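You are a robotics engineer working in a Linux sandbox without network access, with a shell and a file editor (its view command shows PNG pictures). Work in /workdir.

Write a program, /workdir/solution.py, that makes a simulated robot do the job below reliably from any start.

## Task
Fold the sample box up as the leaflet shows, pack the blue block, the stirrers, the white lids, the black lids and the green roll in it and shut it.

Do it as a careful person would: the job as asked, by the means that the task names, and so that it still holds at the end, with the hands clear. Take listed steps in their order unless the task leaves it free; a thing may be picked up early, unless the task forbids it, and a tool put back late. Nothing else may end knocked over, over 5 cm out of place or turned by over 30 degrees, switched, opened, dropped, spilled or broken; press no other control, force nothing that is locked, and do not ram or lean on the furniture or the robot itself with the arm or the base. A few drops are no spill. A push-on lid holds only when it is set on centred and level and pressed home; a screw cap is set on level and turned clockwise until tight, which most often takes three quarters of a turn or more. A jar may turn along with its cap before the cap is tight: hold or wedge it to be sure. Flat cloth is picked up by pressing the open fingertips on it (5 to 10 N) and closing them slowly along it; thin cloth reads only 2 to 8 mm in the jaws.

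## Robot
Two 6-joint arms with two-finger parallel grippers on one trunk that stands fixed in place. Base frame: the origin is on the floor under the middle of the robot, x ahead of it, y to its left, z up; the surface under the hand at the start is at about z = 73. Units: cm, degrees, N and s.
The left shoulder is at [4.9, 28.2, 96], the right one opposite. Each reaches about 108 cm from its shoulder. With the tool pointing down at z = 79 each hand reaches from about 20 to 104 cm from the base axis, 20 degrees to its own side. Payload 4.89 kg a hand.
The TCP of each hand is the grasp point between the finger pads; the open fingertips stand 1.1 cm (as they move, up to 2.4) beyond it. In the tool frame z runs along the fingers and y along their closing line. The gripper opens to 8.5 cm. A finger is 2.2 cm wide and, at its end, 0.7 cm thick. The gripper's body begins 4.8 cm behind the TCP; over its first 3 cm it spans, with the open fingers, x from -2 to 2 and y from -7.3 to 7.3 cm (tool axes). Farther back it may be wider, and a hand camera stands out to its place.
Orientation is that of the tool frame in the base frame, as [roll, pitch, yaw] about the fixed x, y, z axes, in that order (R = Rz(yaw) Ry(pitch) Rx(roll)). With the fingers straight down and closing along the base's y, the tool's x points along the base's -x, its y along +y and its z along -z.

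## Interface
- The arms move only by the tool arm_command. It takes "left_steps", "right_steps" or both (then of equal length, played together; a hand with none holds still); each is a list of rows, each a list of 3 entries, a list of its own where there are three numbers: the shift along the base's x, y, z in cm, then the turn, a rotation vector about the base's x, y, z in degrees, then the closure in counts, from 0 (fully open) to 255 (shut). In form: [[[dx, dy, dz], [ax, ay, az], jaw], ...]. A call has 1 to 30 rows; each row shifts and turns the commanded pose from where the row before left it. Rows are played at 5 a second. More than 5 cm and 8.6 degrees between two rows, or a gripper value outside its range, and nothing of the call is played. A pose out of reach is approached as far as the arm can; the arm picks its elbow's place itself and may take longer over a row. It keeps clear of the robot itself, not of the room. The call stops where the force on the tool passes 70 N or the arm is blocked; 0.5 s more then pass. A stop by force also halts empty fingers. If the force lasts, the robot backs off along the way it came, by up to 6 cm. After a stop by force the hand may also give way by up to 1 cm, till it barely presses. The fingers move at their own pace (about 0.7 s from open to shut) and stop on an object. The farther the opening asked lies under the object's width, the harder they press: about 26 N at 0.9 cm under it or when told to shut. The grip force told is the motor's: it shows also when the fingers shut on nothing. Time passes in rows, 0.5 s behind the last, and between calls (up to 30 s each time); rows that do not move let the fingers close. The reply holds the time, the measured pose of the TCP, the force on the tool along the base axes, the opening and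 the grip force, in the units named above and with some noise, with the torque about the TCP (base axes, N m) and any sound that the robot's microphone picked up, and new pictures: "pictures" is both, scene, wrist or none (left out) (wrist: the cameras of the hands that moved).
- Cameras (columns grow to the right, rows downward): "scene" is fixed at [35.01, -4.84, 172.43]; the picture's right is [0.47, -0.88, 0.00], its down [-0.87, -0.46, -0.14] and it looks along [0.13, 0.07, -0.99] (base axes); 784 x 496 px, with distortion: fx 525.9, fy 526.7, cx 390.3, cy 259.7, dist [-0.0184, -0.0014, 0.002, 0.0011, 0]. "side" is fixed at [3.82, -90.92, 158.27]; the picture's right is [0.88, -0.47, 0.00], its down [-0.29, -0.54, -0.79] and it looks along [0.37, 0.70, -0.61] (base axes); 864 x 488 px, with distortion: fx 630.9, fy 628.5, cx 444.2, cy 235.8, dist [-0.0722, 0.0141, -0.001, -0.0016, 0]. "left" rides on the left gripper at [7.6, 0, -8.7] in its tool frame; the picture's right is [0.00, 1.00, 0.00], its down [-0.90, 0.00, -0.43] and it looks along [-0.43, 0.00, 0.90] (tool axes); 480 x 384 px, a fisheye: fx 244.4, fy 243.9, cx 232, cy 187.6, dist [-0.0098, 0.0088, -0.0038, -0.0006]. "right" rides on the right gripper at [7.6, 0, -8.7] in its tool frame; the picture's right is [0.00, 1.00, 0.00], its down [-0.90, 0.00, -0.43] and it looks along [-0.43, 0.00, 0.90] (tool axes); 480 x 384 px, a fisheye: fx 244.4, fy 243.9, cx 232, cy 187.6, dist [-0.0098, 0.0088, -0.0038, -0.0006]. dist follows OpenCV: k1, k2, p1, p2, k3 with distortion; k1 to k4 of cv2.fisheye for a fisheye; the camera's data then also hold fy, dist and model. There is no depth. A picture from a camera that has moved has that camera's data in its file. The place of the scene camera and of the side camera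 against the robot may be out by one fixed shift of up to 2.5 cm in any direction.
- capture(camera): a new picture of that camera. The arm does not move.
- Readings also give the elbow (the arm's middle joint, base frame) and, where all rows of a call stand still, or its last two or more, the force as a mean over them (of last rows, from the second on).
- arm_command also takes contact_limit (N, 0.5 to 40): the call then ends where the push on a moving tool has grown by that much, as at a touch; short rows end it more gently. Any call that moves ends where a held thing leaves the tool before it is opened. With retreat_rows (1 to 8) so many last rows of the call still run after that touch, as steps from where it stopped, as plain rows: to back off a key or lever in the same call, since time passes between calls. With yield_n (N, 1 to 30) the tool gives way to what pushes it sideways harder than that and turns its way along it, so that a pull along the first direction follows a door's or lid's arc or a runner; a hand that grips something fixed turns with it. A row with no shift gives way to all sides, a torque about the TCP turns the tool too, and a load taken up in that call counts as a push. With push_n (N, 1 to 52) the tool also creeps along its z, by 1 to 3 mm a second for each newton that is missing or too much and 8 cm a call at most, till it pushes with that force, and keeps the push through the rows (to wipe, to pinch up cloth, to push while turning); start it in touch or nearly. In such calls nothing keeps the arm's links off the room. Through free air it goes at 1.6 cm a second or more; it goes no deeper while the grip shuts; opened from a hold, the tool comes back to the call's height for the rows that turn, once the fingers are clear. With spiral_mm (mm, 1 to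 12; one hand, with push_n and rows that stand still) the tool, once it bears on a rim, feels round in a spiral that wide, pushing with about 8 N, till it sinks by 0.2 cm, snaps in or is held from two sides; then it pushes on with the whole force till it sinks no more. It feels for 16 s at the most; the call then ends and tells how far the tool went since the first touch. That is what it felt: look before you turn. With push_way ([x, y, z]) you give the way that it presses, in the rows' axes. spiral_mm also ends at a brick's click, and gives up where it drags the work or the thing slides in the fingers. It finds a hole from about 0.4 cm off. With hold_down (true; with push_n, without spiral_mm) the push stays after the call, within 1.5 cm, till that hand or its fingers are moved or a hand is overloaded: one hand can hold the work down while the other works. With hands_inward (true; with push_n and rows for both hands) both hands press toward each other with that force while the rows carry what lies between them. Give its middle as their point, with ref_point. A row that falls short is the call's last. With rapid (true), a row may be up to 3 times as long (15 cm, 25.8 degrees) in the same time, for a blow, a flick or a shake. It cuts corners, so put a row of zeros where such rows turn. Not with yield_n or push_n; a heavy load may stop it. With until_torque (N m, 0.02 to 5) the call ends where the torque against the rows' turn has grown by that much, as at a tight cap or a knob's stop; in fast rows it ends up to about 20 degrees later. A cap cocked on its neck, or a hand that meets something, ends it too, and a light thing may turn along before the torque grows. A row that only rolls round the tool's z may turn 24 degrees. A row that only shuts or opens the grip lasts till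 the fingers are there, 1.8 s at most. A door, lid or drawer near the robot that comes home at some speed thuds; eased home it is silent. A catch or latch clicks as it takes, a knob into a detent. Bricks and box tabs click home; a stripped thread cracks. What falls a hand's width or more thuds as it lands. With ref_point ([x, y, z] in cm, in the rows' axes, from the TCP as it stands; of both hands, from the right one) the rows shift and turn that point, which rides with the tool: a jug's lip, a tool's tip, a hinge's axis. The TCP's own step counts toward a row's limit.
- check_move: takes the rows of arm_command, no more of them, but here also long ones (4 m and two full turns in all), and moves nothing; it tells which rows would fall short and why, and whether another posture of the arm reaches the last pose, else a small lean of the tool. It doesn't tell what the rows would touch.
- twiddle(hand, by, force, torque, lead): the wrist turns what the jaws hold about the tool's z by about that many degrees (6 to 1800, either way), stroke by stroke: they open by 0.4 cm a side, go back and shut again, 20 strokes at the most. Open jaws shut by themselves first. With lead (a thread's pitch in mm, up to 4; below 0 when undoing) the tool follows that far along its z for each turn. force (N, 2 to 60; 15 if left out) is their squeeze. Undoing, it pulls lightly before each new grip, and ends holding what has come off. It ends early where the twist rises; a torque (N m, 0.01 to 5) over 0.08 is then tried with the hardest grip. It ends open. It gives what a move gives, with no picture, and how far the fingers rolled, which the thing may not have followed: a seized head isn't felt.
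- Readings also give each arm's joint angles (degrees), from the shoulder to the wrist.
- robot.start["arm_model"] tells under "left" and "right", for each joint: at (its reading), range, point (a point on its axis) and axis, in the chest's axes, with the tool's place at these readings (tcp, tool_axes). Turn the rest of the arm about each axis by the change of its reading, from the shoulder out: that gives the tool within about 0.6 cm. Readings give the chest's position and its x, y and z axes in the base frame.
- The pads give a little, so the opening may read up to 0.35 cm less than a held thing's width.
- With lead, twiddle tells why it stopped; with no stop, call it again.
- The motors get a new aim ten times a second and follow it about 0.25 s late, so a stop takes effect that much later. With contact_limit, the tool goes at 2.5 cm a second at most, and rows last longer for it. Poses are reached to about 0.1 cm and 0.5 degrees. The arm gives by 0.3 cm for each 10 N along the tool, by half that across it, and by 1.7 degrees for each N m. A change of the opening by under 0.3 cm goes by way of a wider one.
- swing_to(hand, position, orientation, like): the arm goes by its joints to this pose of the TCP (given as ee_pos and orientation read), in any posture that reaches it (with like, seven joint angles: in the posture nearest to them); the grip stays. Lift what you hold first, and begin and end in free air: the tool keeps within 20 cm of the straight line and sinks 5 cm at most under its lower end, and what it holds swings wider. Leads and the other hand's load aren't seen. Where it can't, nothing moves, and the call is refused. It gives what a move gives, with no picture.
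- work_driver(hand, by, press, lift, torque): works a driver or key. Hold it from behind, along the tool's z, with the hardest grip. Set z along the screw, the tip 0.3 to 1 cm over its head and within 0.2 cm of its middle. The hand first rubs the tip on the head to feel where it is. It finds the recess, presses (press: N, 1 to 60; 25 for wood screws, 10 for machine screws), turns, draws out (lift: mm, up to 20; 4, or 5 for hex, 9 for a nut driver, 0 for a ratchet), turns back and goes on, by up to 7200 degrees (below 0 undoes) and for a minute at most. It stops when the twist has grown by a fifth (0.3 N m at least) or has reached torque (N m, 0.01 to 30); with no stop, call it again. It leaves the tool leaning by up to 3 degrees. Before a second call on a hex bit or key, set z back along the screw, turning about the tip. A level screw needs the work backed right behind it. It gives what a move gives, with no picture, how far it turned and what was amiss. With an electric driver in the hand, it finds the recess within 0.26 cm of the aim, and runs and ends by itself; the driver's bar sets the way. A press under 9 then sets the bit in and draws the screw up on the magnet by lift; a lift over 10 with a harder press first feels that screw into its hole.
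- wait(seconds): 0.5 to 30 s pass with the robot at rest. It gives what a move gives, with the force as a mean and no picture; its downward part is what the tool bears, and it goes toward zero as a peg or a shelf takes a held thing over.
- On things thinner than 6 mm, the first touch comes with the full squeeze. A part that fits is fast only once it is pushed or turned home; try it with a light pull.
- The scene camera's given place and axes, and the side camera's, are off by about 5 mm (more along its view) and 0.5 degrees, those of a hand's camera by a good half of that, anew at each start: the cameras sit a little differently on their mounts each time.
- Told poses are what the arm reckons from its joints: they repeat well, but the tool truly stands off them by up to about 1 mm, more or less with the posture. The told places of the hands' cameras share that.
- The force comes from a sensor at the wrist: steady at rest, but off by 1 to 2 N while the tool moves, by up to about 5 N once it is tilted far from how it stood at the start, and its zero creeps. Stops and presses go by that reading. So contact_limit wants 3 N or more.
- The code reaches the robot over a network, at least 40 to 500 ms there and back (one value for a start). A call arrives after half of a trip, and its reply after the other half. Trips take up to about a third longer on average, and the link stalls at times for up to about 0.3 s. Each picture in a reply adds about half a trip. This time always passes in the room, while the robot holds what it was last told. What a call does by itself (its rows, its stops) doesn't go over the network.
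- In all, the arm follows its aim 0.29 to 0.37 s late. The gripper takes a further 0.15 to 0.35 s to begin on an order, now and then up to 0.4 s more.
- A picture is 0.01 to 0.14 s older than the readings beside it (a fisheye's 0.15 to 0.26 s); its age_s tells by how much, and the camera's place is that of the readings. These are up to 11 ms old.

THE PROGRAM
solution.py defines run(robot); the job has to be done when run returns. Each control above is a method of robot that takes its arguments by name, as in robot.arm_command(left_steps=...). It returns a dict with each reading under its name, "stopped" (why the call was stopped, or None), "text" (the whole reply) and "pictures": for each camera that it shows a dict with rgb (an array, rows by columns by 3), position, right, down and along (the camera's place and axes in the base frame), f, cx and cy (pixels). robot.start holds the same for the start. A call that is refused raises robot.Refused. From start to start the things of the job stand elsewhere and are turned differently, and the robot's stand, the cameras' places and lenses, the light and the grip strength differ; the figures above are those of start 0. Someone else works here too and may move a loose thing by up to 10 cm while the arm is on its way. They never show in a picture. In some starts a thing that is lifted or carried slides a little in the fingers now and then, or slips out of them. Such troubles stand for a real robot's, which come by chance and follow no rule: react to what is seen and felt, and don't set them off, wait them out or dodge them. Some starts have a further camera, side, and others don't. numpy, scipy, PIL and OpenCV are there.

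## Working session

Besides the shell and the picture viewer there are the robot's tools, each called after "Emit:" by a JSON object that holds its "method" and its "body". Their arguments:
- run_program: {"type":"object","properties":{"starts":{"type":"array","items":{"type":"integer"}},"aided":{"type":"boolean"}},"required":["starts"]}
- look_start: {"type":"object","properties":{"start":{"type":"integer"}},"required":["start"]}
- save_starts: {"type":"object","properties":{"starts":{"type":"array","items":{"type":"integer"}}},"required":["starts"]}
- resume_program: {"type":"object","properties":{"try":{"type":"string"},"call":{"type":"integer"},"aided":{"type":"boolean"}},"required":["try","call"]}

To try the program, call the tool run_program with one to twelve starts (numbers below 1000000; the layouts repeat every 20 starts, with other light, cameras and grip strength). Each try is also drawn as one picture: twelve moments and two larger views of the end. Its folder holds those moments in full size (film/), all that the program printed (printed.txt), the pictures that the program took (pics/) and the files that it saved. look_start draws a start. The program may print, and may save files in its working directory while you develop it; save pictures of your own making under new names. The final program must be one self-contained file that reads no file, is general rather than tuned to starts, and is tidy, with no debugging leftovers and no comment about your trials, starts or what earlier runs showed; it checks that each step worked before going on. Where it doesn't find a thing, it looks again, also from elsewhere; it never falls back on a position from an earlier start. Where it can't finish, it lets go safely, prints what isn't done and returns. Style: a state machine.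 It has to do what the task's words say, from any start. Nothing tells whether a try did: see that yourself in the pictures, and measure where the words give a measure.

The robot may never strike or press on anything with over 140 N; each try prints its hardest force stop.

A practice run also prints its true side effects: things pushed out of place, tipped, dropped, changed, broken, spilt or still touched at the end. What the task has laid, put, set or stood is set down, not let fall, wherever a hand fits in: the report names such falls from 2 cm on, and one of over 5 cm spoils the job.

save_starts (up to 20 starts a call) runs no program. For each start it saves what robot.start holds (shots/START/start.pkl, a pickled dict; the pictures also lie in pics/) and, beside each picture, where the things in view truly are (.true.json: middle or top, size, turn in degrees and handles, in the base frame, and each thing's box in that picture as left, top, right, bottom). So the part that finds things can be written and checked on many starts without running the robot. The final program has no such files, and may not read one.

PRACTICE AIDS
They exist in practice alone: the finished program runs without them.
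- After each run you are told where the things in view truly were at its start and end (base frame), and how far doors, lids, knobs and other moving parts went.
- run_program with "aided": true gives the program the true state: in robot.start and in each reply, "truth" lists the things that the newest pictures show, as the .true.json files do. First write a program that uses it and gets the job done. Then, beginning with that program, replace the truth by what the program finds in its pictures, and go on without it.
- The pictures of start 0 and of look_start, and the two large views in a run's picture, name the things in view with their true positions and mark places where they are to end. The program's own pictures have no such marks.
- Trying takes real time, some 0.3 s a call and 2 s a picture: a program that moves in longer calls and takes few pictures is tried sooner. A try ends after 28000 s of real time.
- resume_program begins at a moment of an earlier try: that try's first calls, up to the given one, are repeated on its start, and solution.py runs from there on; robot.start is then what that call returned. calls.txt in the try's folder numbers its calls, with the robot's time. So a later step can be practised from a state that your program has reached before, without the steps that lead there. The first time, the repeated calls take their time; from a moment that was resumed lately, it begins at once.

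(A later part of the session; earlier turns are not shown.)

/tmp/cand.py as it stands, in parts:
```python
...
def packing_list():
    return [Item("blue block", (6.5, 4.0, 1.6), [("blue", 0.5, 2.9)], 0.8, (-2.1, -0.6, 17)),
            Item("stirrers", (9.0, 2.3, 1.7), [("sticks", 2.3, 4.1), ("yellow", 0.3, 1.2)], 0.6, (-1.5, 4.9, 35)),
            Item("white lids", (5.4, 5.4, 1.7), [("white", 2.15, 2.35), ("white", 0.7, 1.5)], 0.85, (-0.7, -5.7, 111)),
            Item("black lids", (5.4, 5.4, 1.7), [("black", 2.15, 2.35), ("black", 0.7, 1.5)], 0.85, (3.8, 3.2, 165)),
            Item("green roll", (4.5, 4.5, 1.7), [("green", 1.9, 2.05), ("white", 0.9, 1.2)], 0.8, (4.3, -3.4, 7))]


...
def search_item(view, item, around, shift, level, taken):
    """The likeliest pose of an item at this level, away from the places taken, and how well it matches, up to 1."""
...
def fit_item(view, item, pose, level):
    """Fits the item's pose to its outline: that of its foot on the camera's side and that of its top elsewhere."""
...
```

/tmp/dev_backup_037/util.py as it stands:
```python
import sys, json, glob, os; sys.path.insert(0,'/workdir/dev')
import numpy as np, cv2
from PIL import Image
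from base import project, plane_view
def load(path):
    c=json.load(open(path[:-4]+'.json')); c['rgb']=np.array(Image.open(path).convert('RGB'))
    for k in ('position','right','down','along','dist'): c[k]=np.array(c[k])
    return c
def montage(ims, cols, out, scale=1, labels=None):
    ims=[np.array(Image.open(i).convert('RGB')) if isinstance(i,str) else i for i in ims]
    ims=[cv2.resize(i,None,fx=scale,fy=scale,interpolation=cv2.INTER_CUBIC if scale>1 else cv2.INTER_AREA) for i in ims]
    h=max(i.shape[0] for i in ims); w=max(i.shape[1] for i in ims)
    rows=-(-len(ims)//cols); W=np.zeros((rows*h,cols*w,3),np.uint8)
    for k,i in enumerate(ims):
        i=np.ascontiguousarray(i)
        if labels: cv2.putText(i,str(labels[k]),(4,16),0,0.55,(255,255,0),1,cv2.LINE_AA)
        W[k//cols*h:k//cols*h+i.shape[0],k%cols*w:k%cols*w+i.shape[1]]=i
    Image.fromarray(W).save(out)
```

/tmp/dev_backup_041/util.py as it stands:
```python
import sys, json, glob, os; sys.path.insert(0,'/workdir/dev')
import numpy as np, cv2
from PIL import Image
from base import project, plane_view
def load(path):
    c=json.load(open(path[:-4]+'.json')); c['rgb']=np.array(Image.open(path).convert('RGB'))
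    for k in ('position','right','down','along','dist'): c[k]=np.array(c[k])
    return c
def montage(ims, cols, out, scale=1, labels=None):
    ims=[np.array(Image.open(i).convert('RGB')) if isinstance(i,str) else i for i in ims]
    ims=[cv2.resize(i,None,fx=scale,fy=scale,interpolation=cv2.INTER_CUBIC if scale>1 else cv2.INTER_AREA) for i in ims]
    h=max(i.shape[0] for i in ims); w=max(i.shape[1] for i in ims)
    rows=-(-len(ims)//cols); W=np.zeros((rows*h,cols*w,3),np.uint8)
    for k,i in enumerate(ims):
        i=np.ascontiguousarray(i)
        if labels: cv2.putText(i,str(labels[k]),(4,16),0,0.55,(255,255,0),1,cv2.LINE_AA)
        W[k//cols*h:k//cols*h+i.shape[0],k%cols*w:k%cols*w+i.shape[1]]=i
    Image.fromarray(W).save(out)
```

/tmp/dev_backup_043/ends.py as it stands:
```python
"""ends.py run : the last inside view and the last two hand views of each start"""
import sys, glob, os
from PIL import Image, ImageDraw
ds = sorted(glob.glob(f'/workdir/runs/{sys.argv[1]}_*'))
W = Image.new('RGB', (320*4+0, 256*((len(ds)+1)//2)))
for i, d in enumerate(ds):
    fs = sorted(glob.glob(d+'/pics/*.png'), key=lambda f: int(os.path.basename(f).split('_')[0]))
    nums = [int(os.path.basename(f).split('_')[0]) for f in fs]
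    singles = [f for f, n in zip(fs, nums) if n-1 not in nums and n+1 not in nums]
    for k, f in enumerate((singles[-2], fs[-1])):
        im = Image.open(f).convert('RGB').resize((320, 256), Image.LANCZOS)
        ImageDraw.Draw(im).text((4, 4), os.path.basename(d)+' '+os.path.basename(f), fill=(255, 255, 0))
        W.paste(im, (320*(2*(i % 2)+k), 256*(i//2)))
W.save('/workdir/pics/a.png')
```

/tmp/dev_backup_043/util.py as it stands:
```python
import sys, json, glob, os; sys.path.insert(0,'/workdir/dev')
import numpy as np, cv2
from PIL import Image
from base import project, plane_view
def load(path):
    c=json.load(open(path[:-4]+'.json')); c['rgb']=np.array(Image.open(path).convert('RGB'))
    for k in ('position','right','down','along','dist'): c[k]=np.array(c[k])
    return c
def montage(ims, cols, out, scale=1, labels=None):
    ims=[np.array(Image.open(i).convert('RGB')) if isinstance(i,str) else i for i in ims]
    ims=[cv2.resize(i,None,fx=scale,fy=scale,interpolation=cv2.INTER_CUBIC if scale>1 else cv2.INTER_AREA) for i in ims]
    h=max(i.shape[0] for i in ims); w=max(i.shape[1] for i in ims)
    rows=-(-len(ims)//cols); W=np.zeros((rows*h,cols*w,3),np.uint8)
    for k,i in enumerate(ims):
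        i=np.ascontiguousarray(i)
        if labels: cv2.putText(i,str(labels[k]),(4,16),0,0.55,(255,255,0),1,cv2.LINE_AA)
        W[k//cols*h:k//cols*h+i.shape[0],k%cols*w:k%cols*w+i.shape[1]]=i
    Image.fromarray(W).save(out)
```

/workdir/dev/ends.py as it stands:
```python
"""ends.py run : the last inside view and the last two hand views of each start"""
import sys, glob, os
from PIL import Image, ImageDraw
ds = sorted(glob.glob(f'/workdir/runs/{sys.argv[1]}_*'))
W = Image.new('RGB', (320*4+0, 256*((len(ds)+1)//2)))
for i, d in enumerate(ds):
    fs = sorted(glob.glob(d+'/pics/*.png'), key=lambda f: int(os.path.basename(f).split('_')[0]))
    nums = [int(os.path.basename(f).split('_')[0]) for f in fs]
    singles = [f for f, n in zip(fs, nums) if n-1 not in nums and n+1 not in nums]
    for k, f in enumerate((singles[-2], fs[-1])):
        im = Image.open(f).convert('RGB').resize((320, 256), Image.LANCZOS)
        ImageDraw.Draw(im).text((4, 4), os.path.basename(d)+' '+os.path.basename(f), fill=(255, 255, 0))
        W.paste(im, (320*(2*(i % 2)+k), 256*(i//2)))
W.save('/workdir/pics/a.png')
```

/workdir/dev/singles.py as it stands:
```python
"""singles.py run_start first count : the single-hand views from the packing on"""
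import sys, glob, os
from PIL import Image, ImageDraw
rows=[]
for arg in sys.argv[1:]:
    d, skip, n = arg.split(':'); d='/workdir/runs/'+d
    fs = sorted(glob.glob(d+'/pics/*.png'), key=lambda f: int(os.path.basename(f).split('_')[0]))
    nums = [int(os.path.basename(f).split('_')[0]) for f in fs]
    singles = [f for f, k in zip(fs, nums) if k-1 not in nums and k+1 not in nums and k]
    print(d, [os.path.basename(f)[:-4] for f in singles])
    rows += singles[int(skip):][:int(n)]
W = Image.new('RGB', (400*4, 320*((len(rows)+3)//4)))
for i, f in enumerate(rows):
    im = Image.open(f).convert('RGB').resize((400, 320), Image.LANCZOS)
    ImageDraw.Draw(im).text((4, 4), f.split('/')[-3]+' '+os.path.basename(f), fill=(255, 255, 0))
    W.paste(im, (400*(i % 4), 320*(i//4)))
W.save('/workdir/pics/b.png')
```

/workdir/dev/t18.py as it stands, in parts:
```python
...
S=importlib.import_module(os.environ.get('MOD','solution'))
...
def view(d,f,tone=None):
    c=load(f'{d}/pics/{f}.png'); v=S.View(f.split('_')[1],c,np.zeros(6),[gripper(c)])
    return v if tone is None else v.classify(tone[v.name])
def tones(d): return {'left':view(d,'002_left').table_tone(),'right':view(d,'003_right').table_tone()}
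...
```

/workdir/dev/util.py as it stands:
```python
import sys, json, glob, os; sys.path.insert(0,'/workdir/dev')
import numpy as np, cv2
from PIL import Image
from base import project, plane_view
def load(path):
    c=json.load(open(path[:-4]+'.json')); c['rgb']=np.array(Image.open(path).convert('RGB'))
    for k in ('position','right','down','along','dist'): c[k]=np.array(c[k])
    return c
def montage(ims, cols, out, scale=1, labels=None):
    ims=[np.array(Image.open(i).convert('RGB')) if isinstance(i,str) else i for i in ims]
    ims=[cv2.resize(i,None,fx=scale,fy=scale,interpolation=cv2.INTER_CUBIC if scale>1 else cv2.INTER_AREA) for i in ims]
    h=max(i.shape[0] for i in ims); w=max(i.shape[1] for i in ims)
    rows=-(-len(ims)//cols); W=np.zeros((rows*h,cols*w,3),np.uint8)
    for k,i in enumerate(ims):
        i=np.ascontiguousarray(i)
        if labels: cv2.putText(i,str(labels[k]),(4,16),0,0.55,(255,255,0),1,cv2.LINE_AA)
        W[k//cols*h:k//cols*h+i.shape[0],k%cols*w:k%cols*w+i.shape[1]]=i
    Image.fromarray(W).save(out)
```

```bash
cd /workdir; python3 dev/ends.py 047; for r in runs/04[0145]_*; do [ -f $r/log.txt ] || continue; c=$(awk '/== FOLD roll the front/{c=1} /CHECK_FOLD roll/{c=0} c' $r/log.txt | grep -c -i click); w=$(awk '/CHECK_FOLD roll/{c=1} c' $r/log.txt | grep "SEE" | grep -o "WT=[0-9]*\( IW=[0-9]*\)\?" | uniq | (head -1; echo; tail -1) | tr '\n' ' '); w2=$(grep SEE $r/log.txt | grep -o "WT=[0-9]*\( IW=[0-9]*\)\?" | tail -1); echo "${r#runs/} clicks $c first $w last $w2"; done | awk '{printf "%s | ", $0; if (NR%2==0) print ""}'
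```

```text
040_start15 clicks 0 first   last WT=84 | 041_start0 clicks 1 first WT=81 IW=98   last WT=83 IW=96 | 
041_start11 clicks 1 first WT=81 IW=98   last WT=84 IW=95 | 041_start12 clicks 1 first WT=81 IW=98   last WT=94 IW=85 | 
041_start14 clicks 1 first WT=82 IW=97   last WT=91 IW=88 | 041_start3 clicks 1 first WT=81 IW=98   last WT=93 IW=86 | 
041_start38 clicks 1 first WT=82 IW=97   last WT=94 IW=86 | 041_start41 clicks 1 first WT=81 IW=98   last WT=93 IW=86 | 
041_start47 clicks 1 first WT=81 IW=98   last WT=84 IW=95 | 041_start5 clicks 1 first WT=81 IW=98   last WT=93 IW=86 | 
041_start6 clicks 1 first WT=82 IW=98   last WT=94 IW=86 | 041_start8 clicks 1 first WT=82 IW=97   last WT=92 IW=88 | 
041_start9 clicks 1 first WT=82 IW=97   last WT=93 IW=86 | 044_start100 clicks 1 first WT=81 IW=98   last WT=83 IW=96 | 
044_start112 clicks 1 first WT=82 IW=98   last WT=90 IW=89 | 044_start113 clicks 1 first WT=81 IW=98   last WT=81 IW=98 | 
044_start120 clicks 1 first WT=81 IW=98   last WT=91 IW=88 | 044_start129 clicks 1 first WT=82 IW=97   last WT=90 IW=89 | 
045_start100 clicks 1 first WT=82 IW=98   last WT=93 IW=86 | 045_start109 clicks 1 first WT=81 IW=98   last WT=93 IW=86 | 
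045_start112 clicks 1 first WT=81 IW=98   last WT=83 IW=96 | 045_start113 clicks 1 first WT=82 IW=98   last WT=83 IW=96 | 
045_start129 clicks 1 first WT=81 IW=98   last WT=93 IW=86 | 045_start141 clicks 1 first WT=81 IW=98   last WT=92 IW=87 | 
045_start143 clicks 1 first WT=81 IW=98   last WT=94 IW=86 | 045_start145 clicks 1 first WT=81 IW=98   last WT=94 IW=85 | 
045_start147 clicks 1 first WT=81 IW=98   last WT=86 IW=93 | 045_start154 clicks 1 first WT=82 IW=97   last WT=93 IW=86 | 
045_start156 clicks 1 first WT=81 IW=98   last WT=91 IW=88 | 045_start158 clicks 1 first WT=81 IW=98   last WT=84 IW=96 | 
```

View /workdir/pics/a.png

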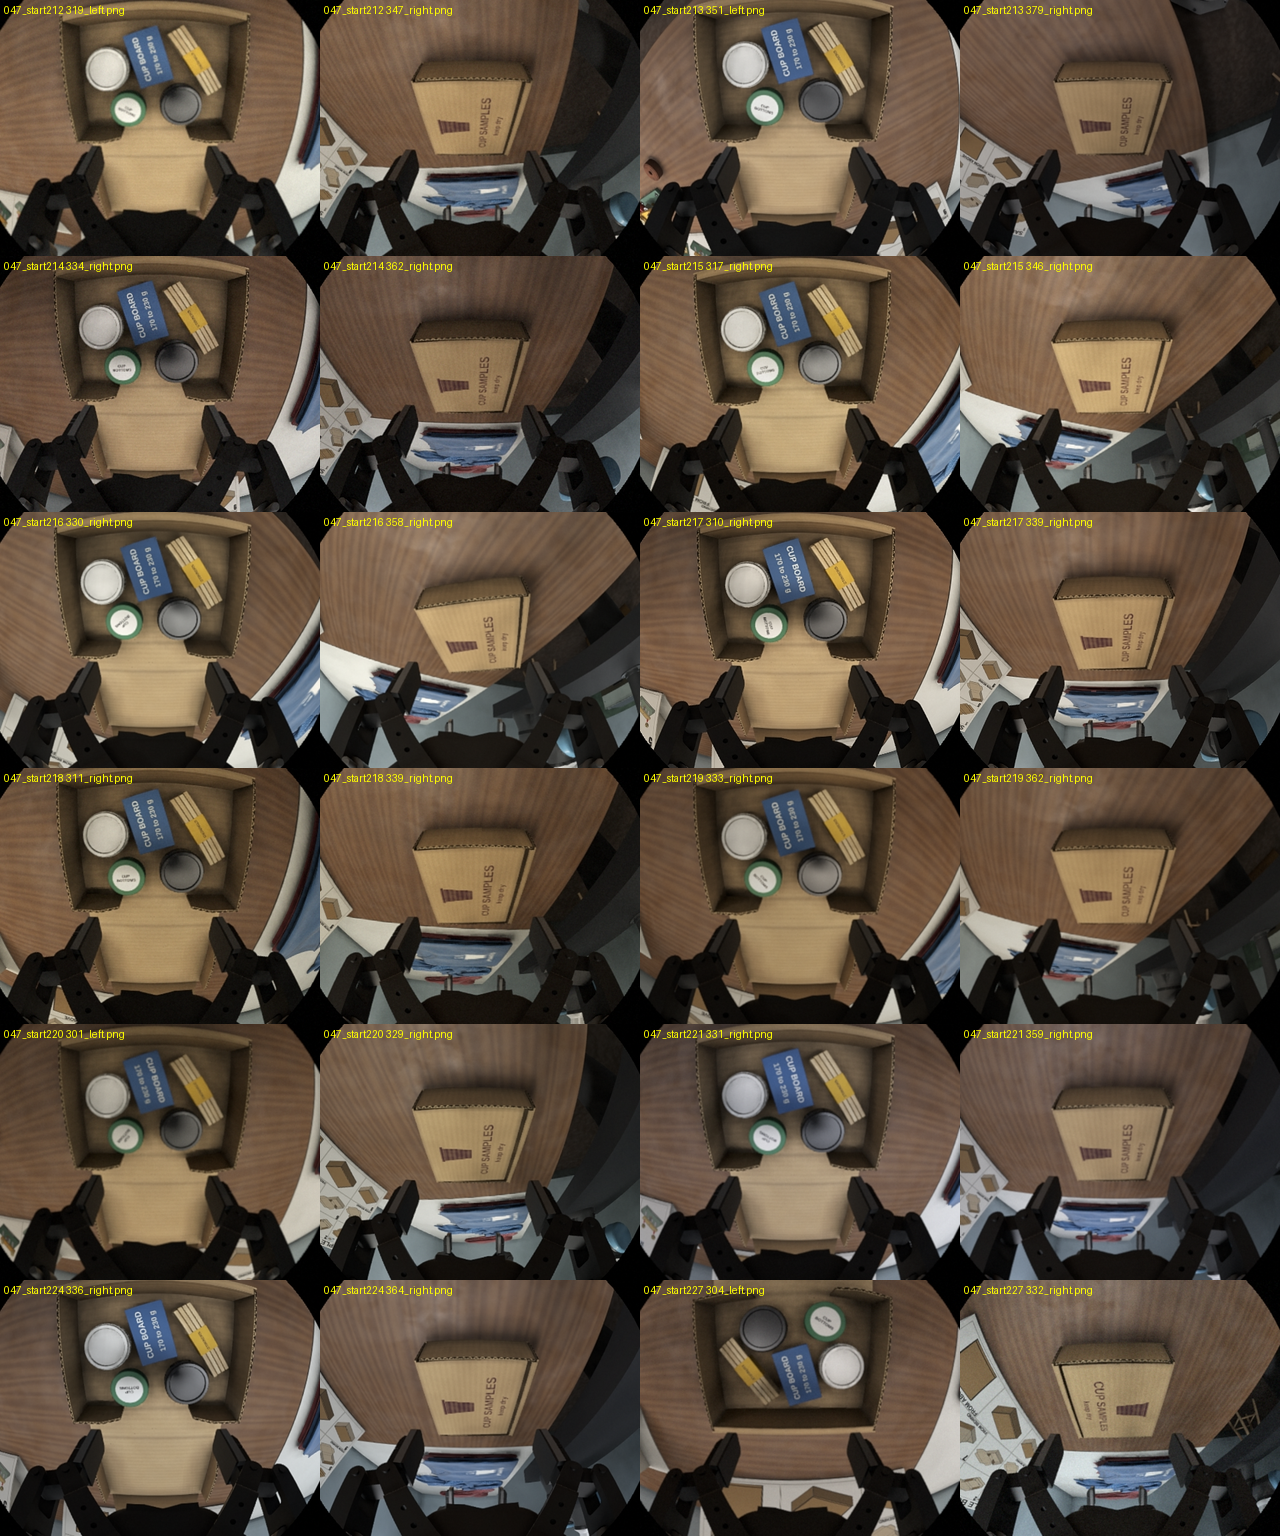

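```bash
cd /workdir; python3 dev/singles.py 047_start224:-13:4 | cut -c1-60; cat > dev/t24.py <<'E'
import sys; sys.path.insert(0,'/workdir/dev')
from t18 import *
d='/workdir/runs/047_start224'; T=tones(d); it=S.packing_list()[0]
fs=sorted((os.path.basename(f)[:-4] for f in glob.glob(d+'/pics/*.png')),key=lambda f:int(f.split('_')[0]))
for f in fs:
    if 195<int(f.split('_')[0])<245:
        v=view(d,f,T); p,m=S.search_item(v,it,(50,10),25,0,[]); print(f,S.fit_item(v,it,p,0).round(1),round(m,2))
E
python3 dev/t24.py; sed -n 192,216p runs/047_start224/calls.txt | tr '\n' ';'
```

```text
/workdir/runs/047_start224 ['012_right', '029_left', '045_le
201_left [ 62.1  21.8 -31.7] 1.0
202_right [70.7  4.6 83.3] 0.33
207_left [ 62.2  21.9 -30.5] 1.0
216_left [ 61.9  22.  -32.7] 1.0
217_right [ 62.   21.7 -33.4] 0.45
219_left [ 61.9  21.9 -31.9] 1.0
220_right [ 55.7   4.9 -86.7] 0.33
224_right [ 52.4  -8.9 -25.7] 0.33
228_left [ 62.3  22.  -32. ] 1.0
242_left [37.1  0.7 16.4] 1.0
243_right [36.9  0.9 16.1] 1.0
192 459.5 s arm_command;193 461.5 s arm_command;194 462.8 s arm_command;195 465.4 s arm_command;196 467.8 s arm_command;197 469.1 s arm_command;198 471.7 s arm_command;199 474.9 s arm_command;200 478.0 s arm_command;201 482.8 s arm_command;202 483.1 s capture;203 483.7 s capture;204 486.4 s arm_command;205 490.8 s arm_command;206 491.1 s capture;207 492.7 s arm_command;208 493.1 s check_move;209 496.7 s arm_command;210 497.1 s capture;211 497.7 s check_move;212 499.9 s arm_command;213 501.8 s arm_command;214 503.8 s arm_command;215 505.2 s arm_command;216 506.9 s arm_command;
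```

View /workdir/pics/b.png

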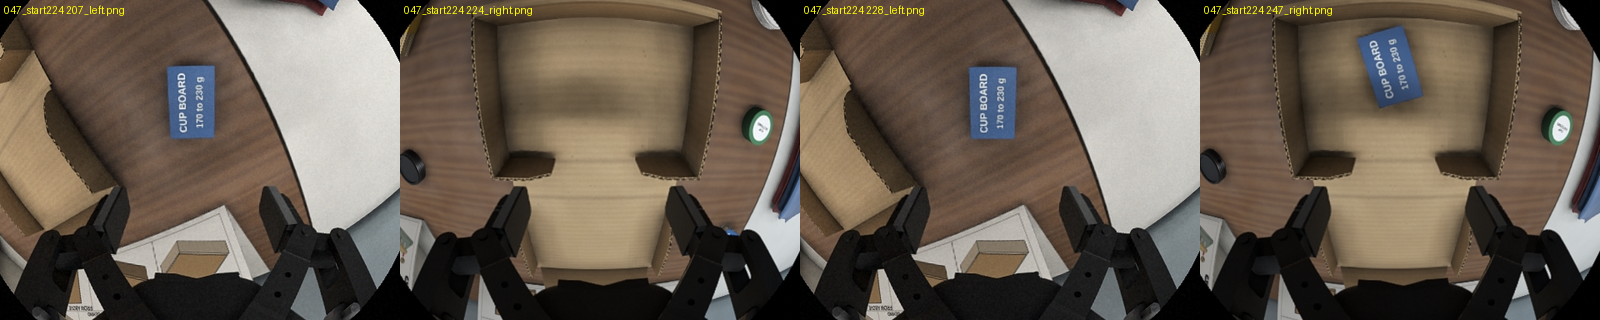

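```bash
cd /workdir; cp solution.py /tmp/good_047.py; mkdir -p /tmp/dev_backup_047; cp dev/p[0-9]_*.py /tmp/dev_backup_047/
```

```text
(no output)
```

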